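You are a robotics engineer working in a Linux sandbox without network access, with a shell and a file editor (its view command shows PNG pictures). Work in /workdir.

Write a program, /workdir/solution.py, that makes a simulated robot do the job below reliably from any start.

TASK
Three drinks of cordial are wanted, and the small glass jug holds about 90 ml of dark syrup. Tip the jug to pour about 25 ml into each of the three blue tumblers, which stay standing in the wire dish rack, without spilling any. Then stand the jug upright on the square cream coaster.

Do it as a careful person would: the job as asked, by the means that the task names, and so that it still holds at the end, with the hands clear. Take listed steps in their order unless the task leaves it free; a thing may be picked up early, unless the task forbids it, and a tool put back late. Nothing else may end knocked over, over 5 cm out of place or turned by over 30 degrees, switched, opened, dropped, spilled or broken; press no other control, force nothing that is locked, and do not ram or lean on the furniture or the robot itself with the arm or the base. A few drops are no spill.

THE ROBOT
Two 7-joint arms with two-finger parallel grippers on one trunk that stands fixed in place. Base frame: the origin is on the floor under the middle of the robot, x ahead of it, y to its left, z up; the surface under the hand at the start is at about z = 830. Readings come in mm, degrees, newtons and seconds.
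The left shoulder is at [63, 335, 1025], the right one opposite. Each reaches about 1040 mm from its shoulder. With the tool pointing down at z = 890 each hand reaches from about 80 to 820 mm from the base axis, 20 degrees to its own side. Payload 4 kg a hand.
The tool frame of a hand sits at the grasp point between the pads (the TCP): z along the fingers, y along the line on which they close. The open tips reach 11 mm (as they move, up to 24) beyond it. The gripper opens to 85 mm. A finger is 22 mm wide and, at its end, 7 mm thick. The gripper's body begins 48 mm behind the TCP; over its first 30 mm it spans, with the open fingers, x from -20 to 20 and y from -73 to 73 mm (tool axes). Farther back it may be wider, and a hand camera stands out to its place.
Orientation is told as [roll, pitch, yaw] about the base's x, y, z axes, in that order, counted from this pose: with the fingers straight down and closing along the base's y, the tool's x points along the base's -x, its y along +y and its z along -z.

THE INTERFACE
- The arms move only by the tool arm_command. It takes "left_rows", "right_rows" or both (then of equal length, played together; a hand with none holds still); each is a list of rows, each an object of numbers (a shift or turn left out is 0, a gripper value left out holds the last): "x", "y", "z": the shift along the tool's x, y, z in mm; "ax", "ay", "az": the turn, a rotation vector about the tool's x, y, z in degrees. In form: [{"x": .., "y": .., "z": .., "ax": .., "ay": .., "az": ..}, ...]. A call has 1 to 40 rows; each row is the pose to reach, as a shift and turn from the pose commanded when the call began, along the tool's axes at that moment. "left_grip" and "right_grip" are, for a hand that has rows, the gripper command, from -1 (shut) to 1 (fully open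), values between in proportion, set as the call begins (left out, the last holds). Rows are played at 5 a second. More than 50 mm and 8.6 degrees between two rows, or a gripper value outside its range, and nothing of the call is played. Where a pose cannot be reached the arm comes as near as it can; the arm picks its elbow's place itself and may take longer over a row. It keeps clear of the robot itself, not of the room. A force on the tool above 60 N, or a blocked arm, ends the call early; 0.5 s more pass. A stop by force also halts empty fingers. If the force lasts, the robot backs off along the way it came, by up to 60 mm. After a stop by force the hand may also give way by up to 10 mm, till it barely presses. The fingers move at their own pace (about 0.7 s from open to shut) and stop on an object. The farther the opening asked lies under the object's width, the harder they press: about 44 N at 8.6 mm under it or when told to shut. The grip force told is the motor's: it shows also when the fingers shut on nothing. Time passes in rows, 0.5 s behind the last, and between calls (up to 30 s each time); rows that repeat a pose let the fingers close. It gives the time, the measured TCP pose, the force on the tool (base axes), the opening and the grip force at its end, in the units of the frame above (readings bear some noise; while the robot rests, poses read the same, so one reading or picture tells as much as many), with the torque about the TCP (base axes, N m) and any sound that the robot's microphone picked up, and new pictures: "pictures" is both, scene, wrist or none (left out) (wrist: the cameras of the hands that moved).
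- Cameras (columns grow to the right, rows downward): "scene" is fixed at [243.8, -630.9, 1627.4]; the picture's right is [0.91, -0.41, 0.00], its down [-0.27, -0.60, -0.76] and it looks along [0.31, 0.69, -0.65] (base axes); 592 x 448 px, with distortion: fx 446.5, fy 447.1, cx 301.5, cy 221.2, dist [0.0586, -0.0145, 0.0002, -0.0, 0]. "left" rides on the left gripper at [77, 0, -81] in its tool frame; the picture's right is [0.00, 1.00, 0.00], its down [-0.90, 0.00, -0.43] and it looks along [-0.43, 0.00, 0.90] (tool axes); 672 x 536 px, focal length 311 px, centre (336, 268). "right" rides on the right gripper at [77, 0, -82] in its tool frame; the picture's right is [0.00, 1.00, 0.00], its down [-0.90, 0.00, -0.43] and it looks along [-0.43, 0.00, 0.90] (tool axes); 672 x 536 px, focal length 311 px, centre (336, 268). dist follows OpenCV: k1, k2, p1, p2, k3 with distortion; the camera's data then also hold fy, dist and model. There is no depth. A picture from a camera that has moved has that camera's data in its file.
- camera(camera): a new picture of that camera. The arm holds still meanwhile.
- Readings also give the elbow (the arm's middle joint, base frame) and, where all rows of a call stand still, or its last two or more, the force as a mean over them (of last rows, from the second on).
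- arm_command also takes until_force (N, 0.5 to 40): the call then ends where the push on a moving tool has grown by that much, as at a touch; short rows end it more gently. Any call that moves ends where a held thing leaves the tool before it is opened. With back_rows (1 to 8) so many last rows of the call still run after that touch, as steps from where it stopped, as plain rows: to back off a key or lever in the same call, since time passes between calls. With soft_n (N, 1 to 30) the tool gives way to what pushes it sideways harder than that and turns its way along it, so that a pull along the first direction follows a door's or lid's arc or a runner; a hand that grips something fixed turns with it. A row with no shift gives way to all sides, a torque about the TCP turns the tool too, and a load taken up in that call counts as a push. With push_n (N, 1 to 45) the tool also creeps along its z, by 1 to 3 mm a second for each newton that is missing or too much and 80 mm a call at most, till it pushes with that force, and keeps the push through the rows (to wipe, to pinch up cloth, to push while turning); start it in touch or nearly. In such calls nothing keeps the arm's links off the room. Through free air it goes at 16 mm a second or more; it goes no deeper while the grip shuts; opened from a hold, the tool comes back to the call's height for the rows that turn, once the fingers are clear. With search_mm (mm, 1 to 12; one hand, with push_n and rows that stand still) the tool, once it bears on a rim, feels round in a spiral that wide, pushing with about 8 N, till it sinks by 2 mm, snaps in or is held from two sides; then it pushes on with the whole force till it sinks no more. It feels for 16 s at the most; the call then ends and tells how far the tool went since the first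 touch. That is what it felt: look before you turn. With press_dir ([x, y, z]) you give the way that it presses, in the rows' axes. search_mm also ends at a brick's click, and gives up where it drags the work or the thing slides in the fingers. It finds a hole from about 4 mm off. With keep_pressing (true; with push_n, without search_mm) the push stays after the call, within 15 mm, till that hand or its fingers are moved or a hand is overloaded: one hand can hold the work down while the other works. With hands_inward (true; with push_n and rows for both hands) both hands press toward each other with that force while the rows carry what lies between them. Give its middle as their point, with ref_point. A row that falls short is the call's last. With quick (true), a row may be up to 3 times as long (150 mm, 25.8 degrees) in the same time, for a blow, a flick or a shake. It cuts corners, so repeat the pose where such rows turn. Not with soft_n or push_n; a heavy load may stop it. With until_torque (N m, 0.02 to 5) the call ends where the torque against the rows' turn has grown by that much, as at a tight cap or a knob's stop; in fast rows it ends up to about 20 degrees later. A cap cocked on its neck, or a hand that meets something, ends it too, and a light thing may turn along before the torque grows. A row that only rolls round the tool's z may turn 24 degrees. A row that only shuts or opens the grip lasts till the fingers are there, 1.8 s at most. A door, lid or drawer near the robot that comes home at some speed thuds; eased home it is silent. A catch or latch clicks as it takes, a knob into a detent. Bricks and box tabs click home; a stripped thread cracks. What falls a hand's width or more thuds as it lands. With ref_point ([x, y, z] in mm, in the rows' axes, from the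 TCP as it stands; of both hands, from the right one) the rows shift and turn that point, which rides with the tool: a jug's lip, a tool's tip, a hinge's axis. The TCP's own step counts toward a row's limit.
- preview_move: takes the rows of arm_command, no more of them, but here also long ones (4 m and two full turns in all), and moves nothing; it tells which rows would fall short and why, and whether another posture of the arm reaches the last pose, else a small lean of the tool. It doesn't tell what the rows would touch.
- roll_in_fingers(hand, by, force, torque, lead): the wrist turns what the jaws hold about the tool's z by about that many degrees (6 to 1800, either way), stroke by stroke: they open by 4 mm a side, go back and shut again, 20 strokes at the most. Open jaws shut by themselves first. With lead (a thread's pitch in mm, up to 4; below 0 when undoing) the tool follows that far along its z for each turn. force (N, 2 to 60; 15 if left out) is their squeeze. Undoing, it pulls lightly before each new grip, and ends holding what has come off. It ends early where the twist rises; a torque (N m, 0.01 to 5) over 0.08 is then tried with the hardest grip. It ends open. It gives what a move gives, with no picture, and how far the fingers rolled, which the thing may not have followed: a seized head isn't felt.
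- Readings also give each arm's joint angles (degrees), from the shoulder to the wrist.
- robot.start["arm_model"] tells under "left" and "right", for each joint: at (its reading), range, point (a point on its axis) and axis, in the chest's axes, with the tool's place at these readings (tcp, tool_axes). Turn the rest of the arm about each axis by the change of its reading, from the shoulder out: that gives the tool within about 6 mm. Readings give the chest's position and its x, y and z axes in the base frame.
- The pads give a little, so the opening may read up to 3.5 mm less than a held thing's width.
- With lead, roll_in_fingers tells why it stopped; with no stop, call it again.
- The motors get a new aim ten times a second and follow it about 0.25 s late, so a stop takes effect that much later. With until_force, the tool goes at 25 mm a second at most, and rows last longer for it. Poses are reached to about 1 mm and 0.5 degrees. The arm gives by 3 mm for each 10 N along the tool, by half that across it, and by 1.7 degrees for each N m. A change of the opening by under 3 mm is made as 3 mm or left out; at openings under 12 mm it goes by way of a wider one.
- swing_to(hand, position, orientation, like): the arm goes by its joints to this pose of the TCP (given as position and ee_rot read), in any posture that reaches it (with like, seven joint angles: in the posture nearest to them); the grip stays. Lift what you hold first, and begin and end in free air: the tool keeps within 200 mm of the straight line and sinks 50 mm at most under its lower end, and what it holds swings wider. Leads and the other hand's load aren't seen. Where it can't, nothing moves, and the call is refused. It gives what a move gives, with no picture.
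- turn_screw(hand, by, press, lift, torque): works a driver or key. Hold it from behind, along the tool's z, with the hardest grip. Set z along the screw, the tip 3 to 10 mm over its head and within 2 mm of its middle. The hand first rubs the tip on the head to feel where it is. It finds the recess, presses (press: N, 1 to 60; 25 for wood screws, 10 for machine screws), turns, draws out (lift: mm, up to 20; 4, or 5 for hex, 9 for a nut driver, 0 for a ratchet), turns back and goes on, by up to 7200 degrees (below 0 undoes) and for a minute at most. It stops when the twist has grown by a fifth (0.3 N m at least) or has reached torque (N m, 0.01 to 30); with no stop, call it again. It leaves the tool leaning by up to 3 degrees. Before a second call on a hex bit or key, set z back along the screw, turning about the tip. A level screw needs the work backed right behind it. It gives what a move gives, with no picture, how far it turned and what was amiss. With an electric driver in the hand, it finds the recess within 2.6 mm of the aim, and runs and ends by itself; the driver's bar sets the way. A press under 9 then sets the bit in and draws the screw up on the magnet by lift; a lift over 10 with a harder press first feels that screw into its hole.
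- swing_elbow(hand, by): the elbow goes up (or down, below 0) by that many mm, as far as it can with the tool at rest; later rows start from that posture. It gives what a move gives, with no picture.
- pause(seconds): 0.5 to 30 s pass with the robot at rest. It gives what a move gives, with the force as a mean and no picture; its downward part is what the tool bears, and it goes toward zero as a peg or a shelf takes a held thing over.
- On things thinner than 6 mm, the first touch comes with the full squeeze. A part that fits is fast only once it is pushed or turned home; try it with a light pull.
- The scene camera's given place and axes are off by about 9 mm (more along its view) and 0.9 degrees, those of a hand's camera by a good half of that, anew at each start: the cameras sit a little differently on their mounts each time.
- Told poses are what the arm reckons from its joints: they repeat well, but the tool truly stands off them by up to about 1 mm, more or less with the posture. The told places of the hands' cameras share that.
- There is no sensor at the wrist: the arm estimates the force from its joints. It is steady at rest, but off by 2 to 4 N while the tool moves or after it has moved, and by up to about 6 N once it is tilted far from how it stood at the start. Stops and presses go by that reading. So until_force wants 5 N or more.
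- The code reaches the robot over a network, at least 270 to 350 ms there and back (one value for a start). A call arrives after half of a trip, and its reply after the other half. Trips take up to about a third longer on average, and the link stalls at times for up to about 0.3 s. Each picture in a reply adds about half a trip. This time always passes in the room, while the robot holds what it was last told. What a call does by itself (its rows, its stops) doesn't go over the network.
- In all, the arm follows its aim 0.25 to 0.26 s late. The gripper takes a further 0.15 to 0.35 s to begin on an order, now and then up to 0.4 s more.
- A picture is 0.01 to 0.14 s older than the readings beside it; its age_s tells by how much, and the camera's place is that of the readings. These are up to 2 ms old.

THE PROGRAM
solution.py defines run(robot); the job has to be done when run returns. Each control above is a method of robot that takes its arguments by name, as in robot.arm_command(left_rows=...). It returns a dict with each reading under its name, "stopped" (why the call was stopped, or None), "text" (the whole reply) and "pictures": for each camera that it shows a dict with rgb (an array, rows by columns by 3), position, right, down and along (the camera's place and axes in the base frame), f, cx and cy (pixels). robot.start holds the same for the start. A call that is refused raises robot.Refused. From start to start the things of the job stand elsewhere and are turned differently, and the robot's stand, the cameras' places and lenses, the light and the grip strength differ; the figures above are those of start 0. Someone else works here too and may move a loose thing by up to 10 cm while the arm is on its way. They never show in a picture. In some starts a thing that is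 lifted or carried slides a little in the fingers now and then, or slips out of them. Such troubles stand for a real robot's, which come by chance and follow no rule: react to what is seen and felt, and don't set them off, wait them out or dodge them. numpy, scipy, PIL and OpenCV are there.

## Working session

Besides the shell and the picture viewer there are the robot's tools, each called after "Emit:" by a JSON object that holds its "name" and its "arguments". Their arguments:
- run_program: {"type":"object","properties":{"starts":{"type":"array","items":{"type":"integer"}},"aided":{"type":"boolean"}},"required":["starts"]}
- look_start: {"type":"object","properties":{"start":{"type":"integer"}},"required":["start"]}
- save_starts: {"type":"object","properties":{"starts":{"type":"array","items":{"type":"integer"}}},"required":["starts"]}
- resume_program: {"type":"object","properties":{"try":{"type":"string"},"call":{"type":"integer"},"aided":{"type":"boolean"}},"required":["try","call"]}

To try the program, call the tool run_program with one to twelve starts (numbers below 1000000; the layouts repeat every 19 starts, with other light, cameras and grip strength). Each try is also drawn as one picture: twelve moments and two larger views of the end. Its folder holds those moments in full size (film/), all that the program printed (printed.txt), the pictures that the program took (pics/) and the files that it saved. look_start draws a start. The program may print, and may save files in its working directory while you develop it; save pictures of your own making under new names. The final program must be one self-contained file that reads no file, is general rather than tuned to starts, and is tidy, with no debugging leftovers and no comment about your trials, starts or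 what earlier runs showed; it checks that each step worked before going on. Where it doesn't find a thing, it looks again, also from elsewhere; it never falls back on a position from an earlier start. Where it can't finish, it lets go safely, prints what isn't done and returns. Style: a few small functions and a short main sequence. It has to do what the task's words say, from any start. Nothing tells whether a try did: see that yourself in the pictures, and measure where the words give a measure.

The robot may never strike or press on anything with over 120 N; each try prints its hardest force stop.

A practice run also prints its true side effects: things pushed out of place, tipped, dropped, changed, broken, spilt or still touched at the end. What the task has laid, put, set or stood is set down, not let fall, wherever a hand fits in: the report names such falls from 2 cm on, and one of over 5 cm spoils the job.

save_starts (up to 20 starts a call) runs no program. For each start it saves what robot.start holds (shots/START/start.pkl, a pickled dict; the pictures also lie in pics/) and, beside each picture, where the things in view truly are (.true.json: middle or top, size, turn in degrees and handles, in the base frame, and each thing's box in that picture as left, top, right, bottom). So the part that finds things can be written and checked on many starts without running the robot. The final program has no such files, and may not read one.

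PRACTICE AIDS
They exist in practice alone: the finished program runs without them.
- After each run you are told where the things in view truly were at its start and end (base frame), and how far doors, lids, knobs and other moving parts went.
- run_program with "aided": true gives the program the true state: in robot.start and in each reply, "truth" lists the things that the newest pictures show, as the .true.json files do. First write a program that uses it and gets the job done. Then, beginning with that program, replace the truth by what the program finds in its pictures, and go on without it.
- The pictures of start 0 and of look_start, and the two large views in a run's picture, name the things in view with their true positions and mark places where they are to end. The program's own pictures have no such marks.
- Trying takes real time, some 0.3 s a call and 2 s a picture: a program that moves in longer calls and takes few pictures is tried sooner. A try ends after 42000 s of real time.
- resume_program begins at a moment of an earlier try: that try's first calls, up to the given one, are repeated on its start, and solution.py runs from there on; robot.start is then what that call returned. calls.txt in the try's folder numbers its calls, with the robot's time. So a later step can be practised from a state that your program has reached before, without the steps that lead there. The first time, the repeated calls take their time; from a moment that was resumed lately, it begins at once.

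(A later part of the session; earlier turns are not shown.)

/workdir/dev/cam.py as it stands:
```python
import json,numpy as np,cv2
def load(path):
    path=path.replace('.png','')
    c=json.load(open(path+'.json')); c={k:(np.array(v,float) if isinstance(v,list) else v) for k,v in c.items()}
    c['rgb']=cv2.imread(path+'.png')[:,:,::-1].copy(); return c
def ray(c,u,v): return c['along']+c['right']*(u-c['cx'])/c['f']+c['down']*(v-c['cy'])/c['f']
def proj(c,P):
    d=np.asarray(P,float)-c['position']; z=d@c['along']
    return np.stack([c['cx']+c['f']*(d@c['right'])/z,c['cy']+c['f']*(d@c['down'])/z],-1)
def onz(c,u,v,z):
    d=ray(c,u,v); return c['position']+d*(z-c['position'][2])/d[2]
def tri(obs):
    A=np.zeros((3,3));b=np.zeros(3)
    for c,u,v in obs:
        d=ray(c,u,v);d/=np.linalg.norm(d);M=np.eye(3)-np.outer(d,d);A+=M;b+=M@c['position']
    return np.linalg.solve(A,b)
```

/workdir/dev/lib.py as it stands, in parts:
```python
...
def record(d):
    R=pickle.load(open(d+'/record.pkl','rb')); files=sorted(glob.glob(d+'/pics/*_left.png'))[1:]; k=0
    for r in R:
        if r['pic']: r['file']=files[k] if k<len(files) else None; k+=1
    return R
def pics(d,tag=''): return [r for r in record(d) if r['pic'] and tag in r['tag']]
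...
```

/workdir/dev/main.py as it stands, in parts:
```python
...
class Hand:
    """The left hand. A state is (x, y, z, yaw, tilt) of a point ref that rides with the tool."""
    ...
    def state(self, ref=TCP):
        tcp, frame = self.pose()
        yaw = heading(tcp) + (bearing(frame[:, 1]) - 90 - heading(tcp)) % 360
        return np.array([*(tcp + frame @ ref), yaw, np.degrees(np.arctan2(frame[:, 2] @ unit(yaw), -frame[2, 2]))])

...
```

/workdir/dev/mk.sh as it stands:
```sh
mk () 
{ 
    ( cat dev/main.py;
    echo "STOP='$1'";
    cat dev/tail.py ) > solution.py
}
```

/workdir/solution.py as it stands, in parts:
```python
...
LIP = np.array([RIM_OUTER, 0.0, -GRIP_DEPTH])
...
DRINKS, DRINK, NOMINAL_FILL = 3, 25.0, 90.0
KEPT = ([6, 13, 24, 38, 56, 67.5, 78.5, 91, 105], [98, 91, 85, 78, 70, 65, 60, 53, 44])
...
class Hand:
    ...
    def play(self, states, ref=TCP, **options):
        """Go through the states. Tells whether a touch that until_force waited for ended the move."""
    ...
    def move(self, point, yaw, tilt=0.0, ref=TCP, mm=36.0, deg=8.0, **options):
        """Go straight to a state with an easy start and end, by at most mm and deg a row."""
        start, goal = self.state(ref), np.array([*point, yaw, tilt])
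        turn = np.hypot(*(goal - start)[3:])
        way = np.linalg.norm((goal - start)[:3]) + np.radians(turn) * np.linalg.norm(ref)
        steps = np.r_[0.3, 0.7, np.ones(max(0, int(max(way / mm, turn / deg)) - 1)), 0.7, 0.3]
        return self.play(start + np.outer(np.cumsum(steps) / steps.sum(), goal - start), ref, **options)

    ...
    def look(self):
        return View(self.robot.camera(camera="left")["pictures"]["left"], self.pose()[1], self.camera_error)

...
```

Emit:
{"name": "run_program", "arguments": {"starts": [32,8,22], "aided": true}}

```text
start 32: the program ran to its end; ended at 131 s after 48 calls; force stops 0; side effects: none; picture: runs/020_start32/film.png
truly, at the start (base frame, mm): syrup jug middle [300.0, -244.0, 870.0], turned -167.0 degrees; plastic tumbler middle [758.0, -30.0, 913.0], turned 0.0 degrees; plastic tumbler middle [758.0, -110.0, 913.0], turned 0.0 degrees; plastic tumbler middle [758.0, -190.0, 913.0], turned 0.0 degrees; pulp coaster middle [634.0, 192.0, 837.0], turned -122.0 degrees; induction hob right up button middle [355.0, 155.0, 838.0], slid to -0.0 (shut 0.0, open 2.0); induction hob power button middle [355.0, 65.0, 838.0], slid to -0.0 (shut 0.0, open 2.0); induction hob right down button middle [355.0, 195.0, 838.0], slid to -0.0 (shut 0.0, open 2.0); induction hob right zone button middle [355.0, 245.0, 838.0], slid to -0.0 (shut 0.0, open 2.0); dish cloth middle [504.0, -152.0, 831.0], its own corners [[395.0, -13.0, 831.0], [391.0, -280.0, 831.0], [605.0, -287.0, 831.0], [609.0, -20.0, 832.0]], 100% lying open; skimmer middle [748.0, -220.0, 1369.0], turned -90.0 degrees; chopstick pot middle [668.0, -130.0, 903.0], turned 0.0 degrees
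truly, at the end (base frame, mm): syrup jug middle [630.0, 197.0, 878.0], turned -12.0 degrees; plastic tumbler middle [758.0, -30.0, 913.0], turned 0.0 degrees; plastic tumbler middle [758.0, -110.0, 913.0], turned 0.0 degrees; plastic tumbler middle [758.0, -190.0, 913.0], turned 0.0 degrees; pulp coaster middle [634.0, 192.0, 837.0], turned -122.0 degrees; induction hob right zone button middle [355.0, 245.0, 838.0], slid to -0.0 (shut 0.0, open 2.0); induction hob right down button middle [355.0, 195.0, 838.0], slid to -0.0 (shut 0.0, open 2.0); induction hob right up button middle [355.0, 155.0, 838.0], slid to -0.0 (shut 0.0, open 2.0); induction hob power button middle [355.0, 65.0, 838.0], slid to -0.0 (shut 0.0, open 2.0); induction hob left up button middle [355.0, 425.0, 838.0], slid to -0.0 (shut 0.0, open 2.0); induction hob left down button middle [355.0, 465.0, 838.0], slid to -0.0 (shut 0.0, open 2.0); induction hob left zone button middle [355.0, 515.0, 838.0], slid to -0.0 (shut 0.0, open 2.0); wooden spatula middle [752.0, -329.0, 1331.0], turned -90.0 degrees; sealed food box middle [832.0, -650.0, 1240.0], turned 0.0 degrees; chopstick pot middle [668.0, -130.0, 903.0], turned 0.0 degrees; sealed food box middle [832.0, -650.0, 1300.0], turned 0.0 degrees
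truly, parts that move: induction hob right up button slides from 0 (shut) to 2 (open) mm: -0 at the start, -0 to -0 on the way, -0 at the end; induction hob power button slides from 0 (shut) to 2 (open) mm: -0 at the start, -0 to -0 on the way, -0 at the end; induction hob right down button slides from 0 (shut) to 2 (open) mm: -0 at the start, -0 to -0 on the way, -0 at the end; induction hob right zone button slides from 0 (shut) to 2 (open) mm: -0 at the start, -0 to -0 on the way, -0 at the end; kitchen tap turns from 0 (shut) to 28 (open) degrees: -0 at the start, -0 to -0 on the way, -0 at the end; chopstick drawer slides from 0 (shut) to 351 (open) mm: 0 at the start, 0 to 0 on the way, 0 at the end; bowl drawer slides from 0 (shut) to 351 (open) mm: 0 at the start, 0 to 0 on the way, 0 at the end; kettle lid turns from 0 (shut) to 82 (open) degrees: -0 at the start, -0 to -0 on the way, -0 at the end
survey merit 0.31 cam [-1.8 -3.3 -1.5] [-0.2  1.2  0. ] handle 1
volume 89.7 hover [-0.7  0.9] 0.27
tumblers [2. 2.] [1. 1.] [0. 1.]
check 0.41

start 8: the program ran to its end; ended at 136 s after 48 calls; force stops 0; side effects: none; picture: runs/020_start8/film.png
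truly, at the start (base frame, mm): syrup jug middle [353.0, 87.0, 870.0], turned 176.0 degrees; plastic tumbler middle [758.0, 70.0, 913.0], turned 0.0 degrees; plastic tumbler middle [758.0, -10.0, 913.0], turned 0.0 degrees; plastic tumbler middle [758.0, -90.0, 913.0], turned 0.0 degrees; pulp coaster middle [581.0, 340.0, 837.0], turned 145.0 degrees; induction hob right up button middle [355.0, 255.0, 838.0], slid to -0.0 (shut 0.0, open 2.0); induction hob right down button middle [355.0, 295.0, 838.0], slid to -0.0 (shut 0.0, open 2.0); induction hob right zone button middle [355.0, 345.0, 838.0], slid to -0.0 (shut 0.0, open 2.0); induction hob power button middle [355.0, 165.0, 838.0], slid to -0.0 (shut 0.0, open 2.0); skimmer middle [748.0, -120.0, 1369.0], turned -90.0 degrees; dish cloth middle [504.0, -52.0, 831.0], its own corners [[395.0, 87.0, 831.0], [391.0, -180.0, 831.0], [605.0, -187.0, 831.0], [609.0, 80.0, 832.0]], 100% lying open; wooden spatula middle [752.0, -229.0, 1331.0], turned -90.0 degrees; chopstick pot middle [668.0, -30.0, 903.0], turned 0.0 degrees; pot brush middle [760.0, -20.0, 1439.0], turned -90.0 degrees; induction hob left up button middle [355.0, 525.0, 838.0], slid to -0.0 (shut 0.0, open 2.0)
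truly, at the end (base frame, mm): syrup jug middle [587.0, 350.0, 878.0], turned -29.0 degrees; plastic tumbler middle [758.0, 70.0, 913.0], turned 0.0 degrees; plastic tumbler middle [758.0, -10.0, 913.0], turned 0.0 degrees; plastic tumbler middle [758.0, -90.0, 913.0], turned 0.0 degrees; pulp coaster middle [581.0, 340.0, 837.0], turned 145.0 degrees; induction hob right zone button middle [355.0, 345.0, 838.0], slid to -0.0 (shut 0.0, open 2.0); induction hob right down button middle [355.0, 295.0, 838.0], slid to -0.0 (shut 0.0, open 2.0); induction hob right up button middle [355.0, 255.0, 838.0], slid to -0.0 (shut 0.0, open 2.0); induction hob left up button middle [355.0, 525.0, 838.0], slid to -0.0 (shut 0.0, open 2.0); induction hob left down button middle [355.0, 565.0, 838.0], slid to -0.0 (shut 0.0, open 2.0); induction hob power button middle [355.0, 165.0, 838.0], slid to -0.0 (shut 0.0, open 2.0); induction hob left zone button middle [355.0, 615.0, 838.0], slid to -0.0 (shut 0.0, open 2.0); kitchen tap middle [750.0, -522.0, 986.0], turned to -0.0 degrees (shut 0.0, open 28.0)
truly, parts that move: induction hob right up button slides from 0 (shut) to 2 (open) mm: -0 at the start, -0 to -0 on the way, -0 at the end; induction hob right down button slides from 0 (shut) to 2 (open) mm: -0 at the start, -0 to -0 on the way, -0 at the end; induction hob right zone button slides from 0 (shut) to 2 (open) mm: -0 at the start, -0 to -0 on the way, -0 at the end; induction hob power button slides from 0 (shut) to 2 (open) mm: -0 at the start, -0 to -0 on the way, -0 at the end; induction hob left up button slides from 0 (shut) to 2 (open) mm: -0 at the start, -0 to -0 on the way, -0 at the end; kitchen tap turns from 0 (shut) to 28 (open) degrees: -0 at the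 start, -0 to -0 on the way, -0 at the end; chopstick drawer slides from 0 (shut) to 351 (open) mm: 0 at the start, 0 to 0 on the way, 0 at the end; induction hob left down button slides from 0 (shut) to 2 (open) mm: -0 at the start, -0 to -0 on the way, -0 at the end
survey merit 0.30 cam [-0.5  1.9  6. ] [-0.1  1.4  0. ] handle 0
volume 91.3 hover [-0.1  1.4] 0.25
tumblers [2. 0.] [2. 0.] [ 0. -2.]
check 0.32

start 22: the program ran to its end; ended at 128 s after 48 calls; force stops 0; side effects: none; picture: runs/020_start22/film.png
truly, at the start (base frame, mm): syrup jug middle [303.0, -68.0, 870.0], turned -80.0 degrees; plastic tumbler middle [758.0, 20.0, 913.0], turned 0.0 degrees; plastic tumbler middle [758.0, -60.0, 913.0], turned 0.0 degrees; plastic tumbler middle [758.0, -140.0, 913.0], turned 0.0 degrees; pulp coaster middle [575.0, 229.0, 837.0], turned 154.0 degrees; induction hob power button middle [355.0, 115.0, 838.0], slid to -0.0 (shut 0.0, open 2.0); induction hob right up button middle [355.0, 205.0, 838.0], slid to -0.0 (shut 0.0, open 2.0); induction hob right down button middle [355.0, 245.0, 838.0], slid to -0.0 (shut 0.0, open 2.0); induction hob right zone button middle [355.0, 295.0, 838.0], slid to -0.0 (shut 0.0, open 2.0); dish cloth middle [504.0, -102.0, 831.0], its own corners [[395.0, 37.0, 831.0], [391.0, -230.0, 831.0], [605.0, -237.0, 831.0], [609.0, 30.0, 832.0]], 100% lying open; skimmer middle [748.0, -170.0, 1369.0], turned -90.0 degrees; wooden spatula middle [752.0, -279.0, 1331.0], turned -90.0 degrees; chopstick pot middle [668.0, -80.0, 903.0], turned 0.0 degrees
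truly, at the end (base frame, mm): syrup jug middle [580.0, 240.0, 878.0], turned -29.0 degrees; plastic tumbler middle [758.0, 20.0, 913.0], turned 0.0 degrees; plastic tumbler middle [758.0, -60.0, 913.0], turned 0.0 degrees; plastic tumbler middle [758.0, -140.0, 913.0], turned 0.0 degrees; pulp coaster middle [575.0, 229.0, 837.0], turned 154.0 degrees; induction hob right zone button middle [355.0, 295.0, 838.0], slid to -0.0 (shut 0.0, open 2.0); induction hob right down button middle [355.0, 245.0, 838.0], slid to -0.0 (shut 0.0, open 2.0); induction hob right up button middle [355.0, 205.0, 838.0], slid to -0.0 (shut 0.0, open 2.0); induction hob power button middle [355.0, 115.0, 838.0], slid to -0.0 (shut 0.0, open 2.0); induction hob left up button middle [355.0, 475.0, 838.0], slid to -0.0 (shut 0.0, open 2.0); induction hob left down button middle [355.0, 515.0, 838.0], slid to -0.0 (shut 0.0, open 2.0); induction hob left zone button middle [355.0, 565.0, 838.0], slid to -0.0 (shut 0.0, open 2.0); kitchen tap middle [750.0, -572.0, 986.0], turned to -0.0 degrees (shut 0.0, open 28.0); wooden spatula middle [752.0, -279.0, 1331.0], turned -90.0 degrees; chopstick pot middle [668.0, -80.0, 903.0], turned 0.0 degrees; dish cloth middle [504.0, -102.0, 831.0], its own corners [[395.0, 37.0, 831.0], [391.0, -230.0, 831.0], [605.0, -237.0, 831.0], [609.0, 30.0, 832.0]], 100% lying open
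truly, parts that move: induction hob power button slides from 0 (shut) to 2 (open) mm: -0 at the start, -0 to -0 on the way, -0 at the end; induction hob right up button slides from 0 (shut) to 2 (open) mm: -0 at the start, -0 to -0 on the way, -0 at the end; induction hob right down button slides from 0 (shut) to 2 (open) mm: -0 at the start, -0 to -0 on the way, -0 at the end; induction hob right zone button slides from 0 (shut) to 2 (open) mm: -0 at the start, -0 to -0 on the way, -0 at the end; chopstick drawer slides from 0 (shut) to 351 (open) mm: 0 at the start, 0 to 0 on the way, 0 at the end; bowl drawer slides from 0 (shut) to 351 (open) mm: 0 at the start, 0 to 0 on the way, 0 at the end; kettle lid turns from 0 (shut) to 82 (open) degrees: -0 at the start, -0 to -0 on the way, -0 at the end; induction hob left up button slides from 0 (shut) to 2 (open) mm: -0 at the start, -0 to -0 on the way, -0 at the end
survey merit 0.25 cam [ 1.3 -2.2  4.5] [-1.6 -0.2  0. ] handle 0
volume 90.0 hover [-1.6  0.6] 0.30
tumblers [3. 1.] [ 4. -1.] [ 5. -3.]
check 0.41
```

```bash
cd /workdir; cat > dev/hob.py <<'E'

def pour_drinks(hand, job):
    lip = np.array([520, 330, 1060.])
    start, end = np.interp([job.syrup, job.syrup - DRINK], *KEPT) - [12, 0]
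    hand.move(lip, 25, 0, LIP); hand.move(lip, 25, 38, LIP, mm=20, deg=4)
    for k in range(NPOUR):
        start, end = np.interp([job.syrup, job.syrup - DRINK], *KEPT) - [12, 0]
        hand.move(lip, 25, start, LIP, mm=14, deg=2); hand.look()
        tilts = np.r_[np.linspace(start, end, 23)[1:], [end] * 13, np.linspace(end, end - 11, 6)[1:], [end - 12] * 10]
        hand.play([np.array([*lip, 25, t]) for t in tilts], LIP)
        print('pour', job.syrup, start, end); job.syrup -= DRINK
    hand.move(lip, 25, 0, LIP, deg=4)
    raise SystemExit
E
. dev/mk.sh; mk none; echo "NPOUR=1" >> solution.py; cat dev/hob.py >> solution.py; python -c "import solution"
```

```text
(no output)
```

Emit:
{"name": "run_program", "arguments": {"starts": [0,2,8], "aided": true}}

```text
start 0: the program ran to its end; ended at 62 s after 23 calls; force stops 0; side effects: spilled 17 ml or g; spilled 17 ml, and the words allow no drop; syrup jug is still touched; something was spilt; picture: runs/021_start0/film.png
truly, at the start (base frame, mm): syrup jug middle [380.0, -215.0, 870.0], turned 119.0 degrees; plastic tumbler middle [808.0, 20.0, 913.0], turned 0.0 degrees; plastic tumbler middle [808.0, -60.0, 913.0], turned 0.0 degrees; plastic tumbler middle [808.0, -140.0, 913.0], turned 0.0 degrees; pulp coaster middle [689.0, 324.0, 837.0], turned -172.0 degrees; induction hob power button middle [405.0, 115.0, 838.0], slid to -0.0 (shut 0.0, open 2.0); induction hob right up button middle [405.0, 205.0, 838.0], slid to -0.0 (shut 0.0, open 2.0); induction hob right down button middle [405.0, 245.0, 838.0], slid to -0.0 (shut 0.0, open 2.0); induction hob right zone button middle [405.0, 295.0, 838.0], slid to -0.0 (shut 0.0, open 2.0); dish cloth middle [554.0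, -102.0, 831.0], its own corners [[445.0, 37.0, 831.0], [441.0, -230.0, 831.0], [655.0, -237.0, 831.0], [659.0, 30.0, 832.0]], 100% lying open
truly, at the end (base frame, mm): syrup jug middle [553.0, 343.0, 1018.0], turned -77.0 degrees; plastic tumbler middle [808.0, -60.0, 913.0], turned 0.0 degrees; plastic tumbler middle [808.0, -140.0, 913.0], turned 0.0 degrees; pulp coaster middle [689.0, 324.0, 837.0], turned -172.0 degrees; induction hob power button middle [405.0, 115.0, 838.0], slid to -0.0 (shut 0.0, open 2.0); kitchen tap middle [800.0, -572.0, 986.0], turned to -0.0 degrees (shut 0.0, open 28.0)
truly, parts that move: induction hob power button slides from 0 (shut) to 2 (open) mm: -0 at the start, -0 to -0 on the way, -0 at the end; induction hob right up button slides from 0 (shut) to 2 (open) mm: -0 at the start, -0 to -0 on the way, -0 at the end; induction hob right down button slides from 0 (shut) to 2 (open) mm: -0 at the start, -0 to -0 on the way, -0 at the end; induction hob right zone button slides from 0 (shut) to 2 (open) mm: -0 at the start, -0 to -0 on the way, -0 at the end; kitchen tap turns from 0 (shut) to 28 (open) degrees: -0 at the start, -0 to -0 on the way, -0 at the end; chopstick drawer slides from 0 (shut) to 351 (open) mm: 0 at the start, 0 to 0 on the way, 0 at the end; bowl drawer slides from 0 (shut) to 351 (open) mm: 0 at the start, 0 to 0 on the way, 0 at the end; induction hob left up button slides from 0 (shut) to 2 (open) mm: -0 at the start, -0 to -0 on the way, -0 at the end
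survey merit 0.35 cam [ 1.5 -3.3  6. ] [ 0.2 -0.5  0. ] handle 1
volume 92.3 hover [ 0.4 -1. ] 0.39
pour 92.2600000000003 40.189999999999806 65.10434782608682

start 2: the program ran to its end; ended at 66 s after 23 calls; force stops 0; side effects: spilled 25 ml or g; spilled 25 ml, and the words allow no drop; syrup jug is still touched; something was spilt; picture: runs/021_start2/film.png
truly, at the start (base frame, mm): syrup jug middle [335.0, -131.0, 870.0], turned -107.0 degrees; plastic tumbler middle [758.0, -30.0, 913.0], turned 0.0 degrees; plastic tumbler middle [758.0, -110.0, 913.0], turned 0.0 degrees; plastic tumbler middle [758.0, -190.0, 913.0], turned 0.0 degrees; pulp coaster middle [622.0, 98.0, 837.0], turned 66.0 degrees; induction hob power button middle [355.0, 65.0, 838.0], slid to -0.0 (shut 0.0, open 2.0); induction hob right up button middle [355.0, 155.0, 838.0], slid to -0.0 (shut 0.0, open 2.0); induction hob right down button middle [355.0, 195.0, 838.0], slid to -0.0 (shut 0.0, open 2.0); induction hob right zone button middle [355.0, 245.0, 838.0], slid to -0.0 (shut 0.0, open 2.0); dish cloth middle [504.0, -152.0, 831.0], its own corners [[395.0, -13.0, 831.0], [391.0, -280.0, 831.0], [605.0, -287.0, 831.0], [609.0, -20.0, 832.0]], 100% lying open; skimmer middle [748.0, -220.0, 1369.0], turned -90.0 degrees
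truly, at the end (base frame, mm): syrup jug middle [552.0, 346.0, 1019.0], turned -61.0 degrees; plastic tumbler middle [758.0, -110.0, 913.0], turned 0.0 degrees; plastic tumbler middle [758.0, -190.0, 913.0], turned 0.0 degrees; pulp coaster middle [622.0, 98.0, 837.0], turned 66.0 degrees; induction hob right down button middle [355.0, 195.0, 838.0], slid to -0.0 (shut 0.0, open 2.0); induction hob right up button middle [355.0, 155.0, 838.0], slid to -0.0 (shut 0.0, open 2.0); induction hob power button middle [355.0, 65.0, 838.0], slid to -0.0 (shut 0.0, open 2.0); wooden spatula middle [752.0, -329.0, 1331.0], turned -90.0 degrees; sealed food box middle [832.0, -650.0, 1240.0], turned 0.0 degrees; sealed food box middle [832.0, -650.0, 1300.0], turned 0.0 degrees
truly, parts that move: induction hob power button slides from 0 (shut) to 2 (open) mm: -0 at the start, -0 to -0 on the way, -0 at the end; induction hob right up button slides from 0 (shut) to 2 (open) mm: -0 at the start, -0 to -0 on the way, -0 at the end; induction hob right down button slides from 0 (shut) to 2 (open) mm: -0 at the start, -0 to -0 on the way, -0 at the end; induction hob right zone button slides from 0 (shut) to 2 (open) mm: -0 at the start, -0 to -0 on the way, -0 at the end; kitchen tap turns from 0 (shut) to 28 (open) degrees: -0 at the start, -0 to -0 on the way, -0 at the end; chopstick drawer slides from 0 (shut) to 351 (open) mm: 0 at the start, 0 to 0 on the way, 0 at the end
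survey merit 0.27 cam [-3.1 -1.  -4.5] [-1.5  0.8  0. ] handle -1
volume 85.7 hover [-1.  1.] 0.19
pour 85.74000000000021 43.945599999999885 67.93913043478251

start 8: the program ran to its end; ended at 68 s after 23 calls; force stops 0; side effects: spilled 20 ml or g; spilled 20 ml, and the words allow no drop; syrup jug is still touched; something was spilt; picture: runs/021_start8/film.png
truly, at the start (base frame, mm): syrup jug middle [353.0, 87.0, 870.0], turned 176.0 degrees; plastic tumbler middle [758.0, 70.0, 913.0], turned 0.0 degrees; plastic tumbler middle [758.0, -10.0, 913.0], turned 0.0 degrees; plastic tumbler middle [758.0, -90.0, 913.0], turned 0.0 degrees; pulp coaster middle [581.0, 340.0, 837.0], turned 145.0 degrees; induction hob right up button middle [355.0, 255.0, 838.0], slid to -0.0 (shut 0.0, open 2.0); induction hob right down button middle [355.0, 295.0, 838.0], slid to -0.0 (shut 0.0, open 2.0); induction hob right zone button middle [355.0, 345.0, 838.0], slid to -0.0 (shut 0.0, open 2.0); induction hob power button middle [355.0, 165.0, 838.0], slid to -0.0 (shut 0.0, open 2.0); skimmer middle [748.0, -120.0, 1369.0], turned -90.0 degrees; dish cloth middle [504.0, -52.0, 831.0], its own corners [[395.0, 87.0, 831.0], [391.0, -180.0, 831.0], [605.0, -187.0, 831.0], [609.0, 80.0, 832.0]], 100% lying open; wooden spatula middle [752.0, -229.0, 1331.0], turned -90.0 degrees; chopstick pot middle [668.0, -30.0, 903.0], turned 0.0 degrees; pot brush middle [760.0, -20.0, 1439.0], turned -90.0 degrees; induction hob left up button middle [355.0, 525.0, 838.0], slid to -0.0 (shut 0.0, open 2.0)
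truly, at the end (base frame, mm): syrup jug middle [553.0, 341.0, 1018.0], turned -79.0 degrees; plastic tumbler middle [758.0, 70.0, 913.0], turned 0.0 degrees; plastic tumbler middle [758.0, -10.0, 913.0], turned 0.0 degrees; plastic tumbler middle [758.0, -90.0, 913.0], turned 0.0 degrees; pulp coaster middle [581.0, 340.0, 837.0], turned 145.0 degrees; induction hob right zone button middle [355.0, 345.0, 838.0], slid to -0.0 (shut 0.0, open 2.0); induction hob right down button middle [355.0, 295.0, 838.0], slid to -0.0 (shut 0.0, open 2.0); induction hob right up button middle [355.0, 255.0, 838.0], slid to -0.0 (shut 0.0, open 2.0); induction hob power button middle [355.0, 165.0, 838.0], slid to -0.0 (shut 0.0, open 2.0); induction hob left up button middle [355.0, 525.0, 838.0], slid to -0.0 (shut 0.0, open 2.0); induction hob left down button middle [355.0, 565.0, 838.0], slid to -0.0 (shut 0.0, open 2.0); induction hob left zone button middle [355.0, 615.0, 838.0], slid to -0.0 (shut 0.0, open 2.0); kitchen tap middle [750.0, -522.0, 986.0], turned to -0.0 degrees (shut 0.0, open 28.0); chopstick pot middle [668.0, -30.0, 903.0], turned 0.0 degrees; dish cloth middle [504.0, -52.0, 831.0], its own corners [[395.0, 87.0, 831.0], [391.0, -180.0, 831.0], [605.0, -187.0, 831.0], [609.0, 80.0, 832.0]], 100% lying open
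truly, parts that move: induction hob right up button slides from 0 (shut) to 2 (open) mm: -0 at the start, -0 to -0 on the way, -0 at the end; induction hob right down button slides from 0 (shut) to 2 (open) mm: -0 at the start, -0 to -0 on the way, -0 at the end; induction hob right zone button slides from 0 (shut) to 2 (open) mm: -0 at the start, -0 to -0 on the way, -0 at the end; induction hob power button slides from 0 (shut) to 2 (open) mm: -0 at the start, -0 to -0 on the way, -0 at the end; induction hob left up button slides from 0 (shut) to 2 (open) mm: -0 at the start, -0 to -0 on the way, -0 at the end; kitchen tap turns from 0 (shut) to 28 (open) degrees: -0 at the start, -0 to -0 on the way, -0 at the end; chopstick drawer slides from 0 (shut) to 351 (open) mm: 0 at the start, 0 to 0 on the way, 0 at the end; induction hob left down button slides from 0 (shut) to 2 (open) mm: -0 at the start, -0 to -0 on the way, -0 at the end
survey merit 0.29 cam [-0.3  1.8  6. ] [-0.1  1.2  0. ] handle 2
volume 90.3 hover [0.1 1.2] 0.23
pour 90.30400000000027 41.389759999999846 65.95478260869554
```

```bash
cd /workdir; tail -n 12 runs/021_start0/calls.txt | cut -c1-200; python dev/lib.py runs/021_start0 runs/021_start2 runs/021_start8 | grep -E "pour|runs"; python - <<'E'
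import pickle
R=pickle.load(open('runs/021_start0/record.pkl','rb'))
for r in R[::-1]:
    t=[t for t in r.get('truth') or [] if t['name']=='syrup jug']
    if t: print(t); break
print(R[-2]['text'])
E
```

```text
12 23.6 s camera
13 27.5 s arm_command
14 30.1 s arm_command
15 33.3 s arm_command
16 35.3 s arm_command
17 41.3 s arm_command
18 44.5 s arm_command
19 46.1 s arm_command
20 46.4 s camera
21 55.3 s arm_command
22 58.1 s arm_command
23 62.2 s arm_command
runs/021_start0
pour_drinks                               41.3 [ 540  340 1018] q4  80 q7  159 F [-1  1 -1] op 55.1  
pour_drinks                               44.5 [ 558  347 1042] q4 112 q7  118 F [-1 -1 -3] op 55.1  
pour_drinks                               46.1 [ 558  348 1045] q4 113 q7  115 F [ 0 -2 -2] op 55.1  
pour_drinks*                              46.1 [ 558  348 1045] q4 113 q7  115 F [ 0 -2 -2] op 55.1 jug [-12.9  -1.4   2.1] tilt 40/39.9 
pour_drinks                               55.3 [ 560  349 1056] q4 124 q7   69 F [-2 -1 -2] op 55.1  
pour_drinks                               58.1 [ 560  348 1054] q4 124 q7   72 F [ 0 -1 -3] op 55.1  
pour_drinks                               62.2 [ 540  340 1020] q4  80 q7  158 F [-1  0 -2] op 54.7  
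runs/021_start2
pour_drinks                               44.2 [ 539  341 1021] q4  80 q7  154 F [-1  0 -1] op 55.6  
pour_drinks                               47.5 [ 557  346 1044] q4 111 q7  117 F [ 0  0 -2] op 55.6  
pour_drinks                               49.6 [ 559  348 1047] q4 117 q7   99 F [ 2  0 -3] op 55.6  
pour_drinks*                              49.6 [ 559  348 1047] q4 117 q7   99 F [ 2  0 -3] op 55.6 jug [-12.9   1.1   2. ] tilt 44/44.5 
pour_drinks                               59.0 [ 561  349 1057] q4 126 q7   61 F [ 2  1 -2] op 55.6  
pour_drinks                               61.8 [ 560  349 1056] q4 126 q7   62 F [ 2  0 -3] op 55.6  
pour_drinks                               66.2 [ 540  340 1021] q4  79 q7  154 F [ 0  0 -1] op 55.6  
runs/021_start8
pour_drinks                               46.2 [ 540  341 1021] q4  80 q7  158 F [ 0 -1 -1] op 53.9  
pour_drinks                               49.4 [ 558  347 1043] q4 112 q7  118 F [ 1 -2 -2] op 53.9  
pour_drinks                               51.1 [ 558  348 1045] q4 114 q7  112 F [ 2 -3 -2] op 53.9  
pour_drinks*                              51.1 [ 558  348 1045] q4 114 q7  112 F [ 2 -3 -2] op 53.9 jug [-12.1  -3.5   3.1] tilt 40/41.0 
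pour_drinks                               60.5 [ 561  350 1056] q4 126 q7   64 F [ 1 -3 -1] op 53.9  
pour_drinks                               63.3 [ 560  349 1055] q4 124 q7   69 F [ 2 -2 -2] op 53.9  
pour_drinks                               67.4 [ 540  339 1021] q4  79 q7  158 F [1 0 0] op 53.9  
[{'name': 'syrup jug', 'centre': [553.0, 343.0, 1018.0], 'size': [56.0, 79.0, 80.0], 'yaw': -77.0, 'tilt': 0, 'foot_top_z': [978.0, 1058.0]}]
clock: 58.1
left_position: [560.2, 348.2, 1054.2]
left_ee_rot: [-0.1, -53.1, 25.0]
left_ft_force: [-0.5, -1.2, -3.1]
left_mean force: [-0.57, -1.12, -2.96]
left_ft_torque: [0.25, -0.01, 0.69]
left_opening: 55.1
left_finger_force: 43.9
left_joint angles: [32.3, 6.4, 16.7, 123.9, 80.7, 30.5, 72.0]
left_elbow: [104.0, 308.9, 1443.0]
right_position: [420.2, -519.9, 1200.2]
right_ee_rot: [-0.1, 0.0, -59.9]
right_ft_force: [1.3, 0.2, 1.2]
right_mean force: [1.3, 0.13, 1.17]
right_ft_torque: [0.08, 0.01, -0.15]
right_opening: 85.3
right_finger_force: 0.1
right_joint angles: [-6.0, 14.8, 32.5, 62.6, -8.1, 104.8, 155.8]
right_elbow: [169.0, -348.0, 1430.9]
left joints allow a turn about the tool's z of: [100.0, -240.0]
chest position: [0.0, 0.2, 1024.9]
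chest axes: [[1.0, 0.0, 0.0], [0.0, 1.0, 0.0], [0.0, 0.0, 1.0]]
```

```bash
cd /workdir; cat > dev/c2.py <<'E'

def run(robot):
    hand = Hand(robot); lip = np.array([520, 330, 1060.])
    for end in ENDS:
        start = hand.state(LIP)[4]
        tilts = np.r_[np.linspace(start, end, 23)[1:], [end] * HOLD, np.linspace(end, end - 11, 6)[1:], [end - 12] * 10]
        hand.play([np.array([*lip, 25, t]) for t in tilts], LIP)
E
(cat dev/main.py; echo "ENDS=[100,125]; HOLD=30"; cat dev/c2.py) > solution.py
```

```text
(no output)
```

Emit:
{"name": "resume_program", "arguments": {"try": "021_start0", "call": 22}}

```text
start 0: the program ran to its end; ended at 88 s after 4 calls; force stops 0; side effects: syrup jug tipped; spilled 89 ml or g; spilled 89 ml, and the words allow no drop; syrup jug is still touched; something was spilt; picture: runs/022_start0/film.png
truly, at the start (base frame, mm): syrup jug middle [380.0, -215.0, 870.0], turned 119.0 degrees; plastic tumbler middle [808.0, 20.0, 913.0], turned 0.0 degrees; plastic tumbler middle [808.0, -60.0, 913.0], turned 0.0 degrees; plastic tumbler middle [808.0, -140.0, 913.0], turned 0.0 degrees; pulp coaster middle [689.0, 324.0, 837.0], turned -172.0 degrees; induction hob power button middle [405.0, 115.0, 838.0], slid to -0.0 (shut 0.0, open 2.0); induction hob right up button middle [405.0, 205.0, 838.0], slid to -0.0 (shut 0.0, open 2.0); induction hob right down button middle [405.0, 245.0, 838.0], slid to -0.0 (shut 0.0, open 2.0); induction hob right zone button middle [405.0, 295.0, 838.0], slid to -0.0 (shut 0.0, open 2.0); dish cloth middle [554.0, -102.0, 831.0], its own corners [[445.0, 37.0, 831.0], [441.0, -230.0, 831.0], [655.0, -237.0, 831.0], [659.0, 30.0, 832.0]], 100% lying open
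truly, at the end (base frame, mm): syrup jug middle [543.0, 338.0, 1107.0], turned -60.0 degrees; plastic tumbler middle [808.0, 20.0, 913.0], turned 0.0 degrees; plastic tumbler middle [808.0, -60.0, 913.0], turned 0.0 degrees; plastic tumbler middle [808.0, -140.0, 913.0], turned 0.0 degrees; pulp coaster middle [689.0, 324.0, 837.0], turned -172.0 degrees; induction hob right zone button middle [405.0, 295.0, 838.0], slid to -0.0 (shut 0.0, open 2.0); induction hob right down button middle [405.0, 245.0, 838.0], slid to -0.0 (shut 0.0, open 2.0); induction hob left up button middle [405.0, 475.0, 838.0], slid to -0.0 (shut 0.0, open 2.0); induction hob right up button middle [405.0, 205.0, 838.0], slid to -0.0 (shut 0.0, open 2.0); induction hob left down button middle [405.0, 515.0, 838.0], slid to -0.0 (shut 0.0, open 2.0); induction hob left zone button middle [405.0, 565.0, 838.0], slid to -0.0 (shut 0.0, open 2.0); induction hob power button middle [405.0, 115.0, 838.0], slid to -0.0 (shut 0.0, open 2.0); kitchen tap middle [800.0, -572.0, 986.0], turned to -0.0 degrees (shut 0.0, open 28.0)
truly, parts that move: induction hob power button slides from 0 (shut) to 2 (open) mm: -0 at the start, -0 to -0 on the way, -0 at the end; induction hob right up button slides from 0 (shut) to 2 (open) mm: -0 at the start, -0 to -0 on the way, -0 at the end; induction hob right down button slides from 0 (shut) to 2 (open) mm: -0 at the start, -0 to -0 on the way, -0 at the end; induction hob right zone button slides from 0 (shut) to 2 (open) mm: -0 at the start, -0 to -0 on the way, -0 at the end; kitchen tap turns from 0 (shut) to 28 (open) degrees: -0 at the start, -0 to -0 on the way, -0 at the end; chopstick drawer slides from 0 (shut) to 351 (open) mm: 0 at the start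, 0 to 0 on the way, 0 at the end; bowl drawer slides from 0 (shut) to 351 (open) mm: 0 at the start, 0 to 0 on the way, 0 at the end; induction hob left up button slides from 0 (shut) to 2 (open) mm: -0 at the start, -0 to -0 on the way, -0 at the end
```

Emit:
{"name": "resume_program", "arguments": {"try": "021_start2", "call": 22}}

```text
start 2: the program ran to its end; ended at 92 s after 4 calls; force stops 0; side effects: syrup jug tipped; spilled 89 ml or g; spilled 89 ml, and the words allow no drop; syrup jug is still touched; something was spilt; picture: runs/023_start2/film.png
truly, at the start (base frame, mm): syrup jug middle [335.0, -131.0, 870.0], turned -107.0 degrees; plastic tumbler middle [758.0, -30.0, 913.0], turned 0.0 degrees; plastic tumbler middle [758.0, -110.0, 913.0], turned 0.0 degrees; plastic tumbler middle [758.0, -190.0, 913.0], turned 0.0 degrees; pulp coaster middle [622.0, 98.0, 837.0], turned 66.0 degrees; induction hob power button middle [355.0, 65.0, 838.0], slid to -0.0 (shut 0.0, open 2.0); induction hob right up button middle [355.0, 155.0, 838.0], slid to -0.0 (shut 0.0, open 2.0); induction hob right down button middle [355.0, 195.0, 838.0], slid to -0.0 (shut 0.0, open 2.0); induction hob right zone button middle [355.0, 245.0, 838.0], slid to -0.0 (shut 0.0, open 2.0); dish cloth middle [504.0, -152.0, 831.0], its own corners [[395.0, -13.0, 831.0], [391.0, -280.0, 831.0], [605.0, -287.0, 831.0], [609.0, -20.0, 832.0]], 100% lying open; skimmer middle [748.0, -220.0, 1369.0], turned -90.0 degrees
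truly, at the end (base frame, mm): syrup jug middle [542.0, 342.0, 1108.0], turned -70.0 degrees; plastic tumbler middle [758.0, -30.0, 913.0], turned 0.0 degrees; plastic tumbler middle [758.0, -110.0, 913.0], turned 0.0 degrees; plastic tumbler middle [758.0, -190.0, 913.0], turned 0.0 degrees; pulp coaster middle [622.0, 98.0, 837.0], turned 66.0 degrees; induction hob left up button middle [355.0, 425.0, 838.0], slid to -0.0 (shut 0.0, open 2.0); induction hob right zone button middle [355.0, 245.0, 838.0], slid to -0.0 (shut 0.0, open 2.0); induction hob left down button middle [355.0, 465.0, 838.0], slid to -0.0 (shut 0.0, open 2.0); induction hob right down button middle [355.0, 195.0, 838.0], slid to -0.0 (shut 0.0, open 2.0); induction hob left zone button middle [355.0, 515.0, 838.0], slid to -0.0 (shut 0.0, open 2.0); induction hob right up button middle [355.0, 155.0, 838.0], slid to -0.0 (shut 0.0, open 2.0); wooden spatula middle [752.0, -329.0, 1331.0], turned -90.0 degrees; kitchen tap middle [750.0, -622.0, 986.0], turned to -0.0 degrees (shut 0.0, open 28.0); induction hob power button middle [355.0, 65.0, 838.0], slid to -0.0 (shut 0.0, open 2.0); sealed food box middle [832.0, -650.0, 1240.0], turned 0.0 degrees; sealed food box middle [832.0, -650.0, 1300.0], turned 0.0 degrees
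truly, parts that move: induction hob power button slides from 0 (shut) to 2 (open) mm: -0 at the start, -0 to -0 on the way, -0 at the end; induction hob right up button slides from 0 (shut) to 2 (open) mm: -0 at the start, -0 to -0 on the way, -0 at the end; induction hob right down button slides from 0 (shut) to 2 (open) mm: -0 at the start, -0 to -0 on the way, -0 at the end; induction hob right zone button slides from 0 (shut) to 2 (open) mm: -0 at the start, -0 to -0 on the way, -0 at the end; kitchen tap turns from 0 (shut) to 28 (open) degrees: -0 at the start, -0 to -0 on the way, -0 at the end; chopstick drawer slides from 0 (shut) to 351 (open) mm: 0 at the start, 0 to 0 on the way, 0 at the end; induction hob left up button slides from 0 (shut) to 2 (open) mm: -0 at the start, -0 to -0 on the way, -0 at the end; induction hob left down button slides from 0 (shut) to 2 (open) mm: -0 at the start, -0 to -0 on the way, -0 at the end
```

Emit:
{"name": "resume_program", "arguments": {"try": "021_start8", "call": 22}}

```text
start 8: the program ran to its end; ended at 94 s after 4 calls; force stops 0; side effects: syrup jug tipped; spilled 89 ml or g; spilled 89 ml, and the words allow no drop; syrup jug is still touched; something was spilt; picture: runs/024_start8/film.png
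truly, at the start (base frame, mm): syrup jug middle [353.0, 87.0, 870.0], turned 176.0 degrees; plastic tumbler middle [758.0, 70.0, 913.0], turned 0.0 degrees; plastic tumbler middle [758.0, -10.0, 913.0], turned 0.0 degrees; plastic tumbler middle [758.0, -90.0, 913.0], turned 0.0 degrees; pulp coaster middle [581.0, 340.0, 837.0], turned 145.0 degrees; induction hob right up button middle [355.0, 255.0, 838.0], slid to -0.0 (shut 0.0, open 2.0); induction hob right down button middle [355.0, 295.0, 838.0], slid to -0.0 (shut 0.0, open 2.0); induction hob right zone button middle [355.0, 345.0, 838.0], slid to -0.0 (shut 0.0, open 2.0); induction hob power button middle [355.0, 165.0, 838.0], slid to -0.0 (shut 0.0, open 2.0); skimmer middle [748.0, -120.0, 1369.0], turned -90.0 degrees; dish cloth middle [504.0, -52.0, 831.0], its own corners [[395.0, 87.0, 831.0], [391.0, -180.0, 831.0], [605.0, -187.0, 831.0], [609.0, 80.0, 832.0]], 100% lying open; wooden spatula middle [752.0, -229.0, 1331.0], turned -90.0 degrees; chopstick pot middle [668.0, -30.0, 903.0], turned 0.0 degrees; pot brush middle [760.0, -20.0, 1439.0], turned -90.0 degrees; induction hob left up button middle [355.0, 525.0, 838.0], slid to -0.0 (shut 0.0, open 2.0)
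truly, at the end (base frame, mm): syrup jug middle [544.0, 339.0, 1107.0], turned -58.0 degrees; plastic tumbler middle [758.0, 70.0, 913.0], turned 0.0 degrees; plastic tumbler middle [758.0, -10.0, 913.0], turned 0.0 degrees; plastic tumbler middle [758.0, -90.0, 913.0], turned 0.0 degrees; pulp coaster middle [581.0, 340.0, 837.0], turned 145.0 degrees; induction hob right zone button middle [355.0, 345.0, 838.0], slid to -0.0 (shut 0.0, open 2.0); induction hob right down button middle [355.0, 295.0, 838.0], slid to -0.0 (shut 0.0, open 2.0); induction hob right up button middle [355.0, 255.0, 838.0], slid to -0.0 (shut 0.0, open 2.0); induction hob power button middle [355.0, 165.0, 838.0], slid to -0.0 (shut 0.0, open 2.0); induction hob left up button middle [355.0, 525.0, 838.0], slid to -0.0 (shut 0.0, open 2.0); induction hob left down button middle [355.0, 565.0, 838.0], slid to -0.0 (shut 0.0, open 2.0); kitchen tap middle [750.0, -522.0, 986.0], turned to -0.0 degrees (shut 0.0, open 28.0); induction hob left zone button middle [355.0, 615.0, 838.0], slid to -0.0 (shut 0.0, open 2.0); chopstick pot middle [668.0, -30.0, 903.0], turned 0.0 degrees
truly, parts that move: induction hob right up button slides from 0 (shut) to 2 (open) mm: -0 at the start, -0 to -0 on the way, -0 at the end; induction hob right down button slides from 0 (shut) to 2 (open) mm: -0 at the start, -0 to -0 on the way, -0 at the end; induction hob right zone button slides from 0 (shut) to 2 (open) mm: -0 at the start, -0 to -0 on the way, -0 at the end; induction hob power button slides from 0 (shut) to 2 (open) mm: -0 at the start, -0 to -0 on the way, -0 at the end; induction hob left up button slides from 0 (shut) to 2 (open) mm: -0 at the start, -0 to -0 on the way, -0 at the end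; kitchen tap turns from 0 (shut) to 28 (open) degrees: -0 at the start, -0 to -0 on the way, -0 at the end; chopstick drawer slides from 0 (shut) to 351 (open) mm: 0 at the start, 0 to 0 on the way, 0 at the end; induction hob left down button slides from 0 (shut) to 2 (open) mm: -0 at the start, -0 to -0 on the way, -0 at the end
```

```bash
cd /workdir; python - <<'E'
import sys; sys.path.insert(0,'dev')
from lib import *
P=pics('runs/020_start8')
for r in P: print(r['tag'],r['file'])
import cv2
ims=[cv2.imread(r['file']) for r in P if 'survey_tumblers' in r['tag'] or 'stand_jug' in r['tag'] or 'pour_drink/' in r['tag']]
ims=[ims[0],ims[1],ims[3],ims[4],ims[5],ims[6]]
m=np.vstack([np.hstack(ims[:3]),np.hstack(ims[3:])])
cv2.imwrite('/tmp/m.png',cv2.resize(m,None,fx=.8,fy=.8,interpolation=cv2.INTER_AREA))
E
```

```text
take_jug/survey_jug runs/020_start8/pics/005_left.png
take_jug/survey_jug runs/020_start8/pics/008_left.png
take_jug/survey_jug runs/020_start8/pics/010_left.png
take_jug/survey_jug runs/020_start8/pics/013_left.png
take_jug runs/020_start8/pics/016_left.png
pour_drinks/survey_tumblers runs/020_start8/pics/027_left.png
pour_drinks/pour_drink runs/020_start8/pics/030_left.png
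pour_drinks/pour_drink runs/020_start8/pics/036_left.png
pour_drinks/pour_drink runs/020_start8/pics/042_left.png
stand_jug runs/020_start8/pics/052_left.png
stand_jug runs/020_start8/pics/056_left.png
stand_jug runs/020_start8/pics/062_left.pngTraceback (most recent call last):
  File "<stdin>", line 7, in <module>
IndexError: list index out of range
```

View /tmp/m.png

```text
The path /tmp/m.png does not exist. Please provide a valid path.
```

```bash
cd /workdir; python - <<'E'
import cv2,numpy as np
ims=[cv2.imread('runs/020_start8/pics/%03d_left.png'%k) for k in (16,27,30,36,42,52)]
m=np.vstack([np.hstack(ims[:3]),np.hstack(ims[3:])])
cv2.imwrite('/tmp/m.png',cv2.resize(m,None,fx=.8,fy=.8,interpolation=cv2.INTER_AREA))
E
```

```text
(no output)
```

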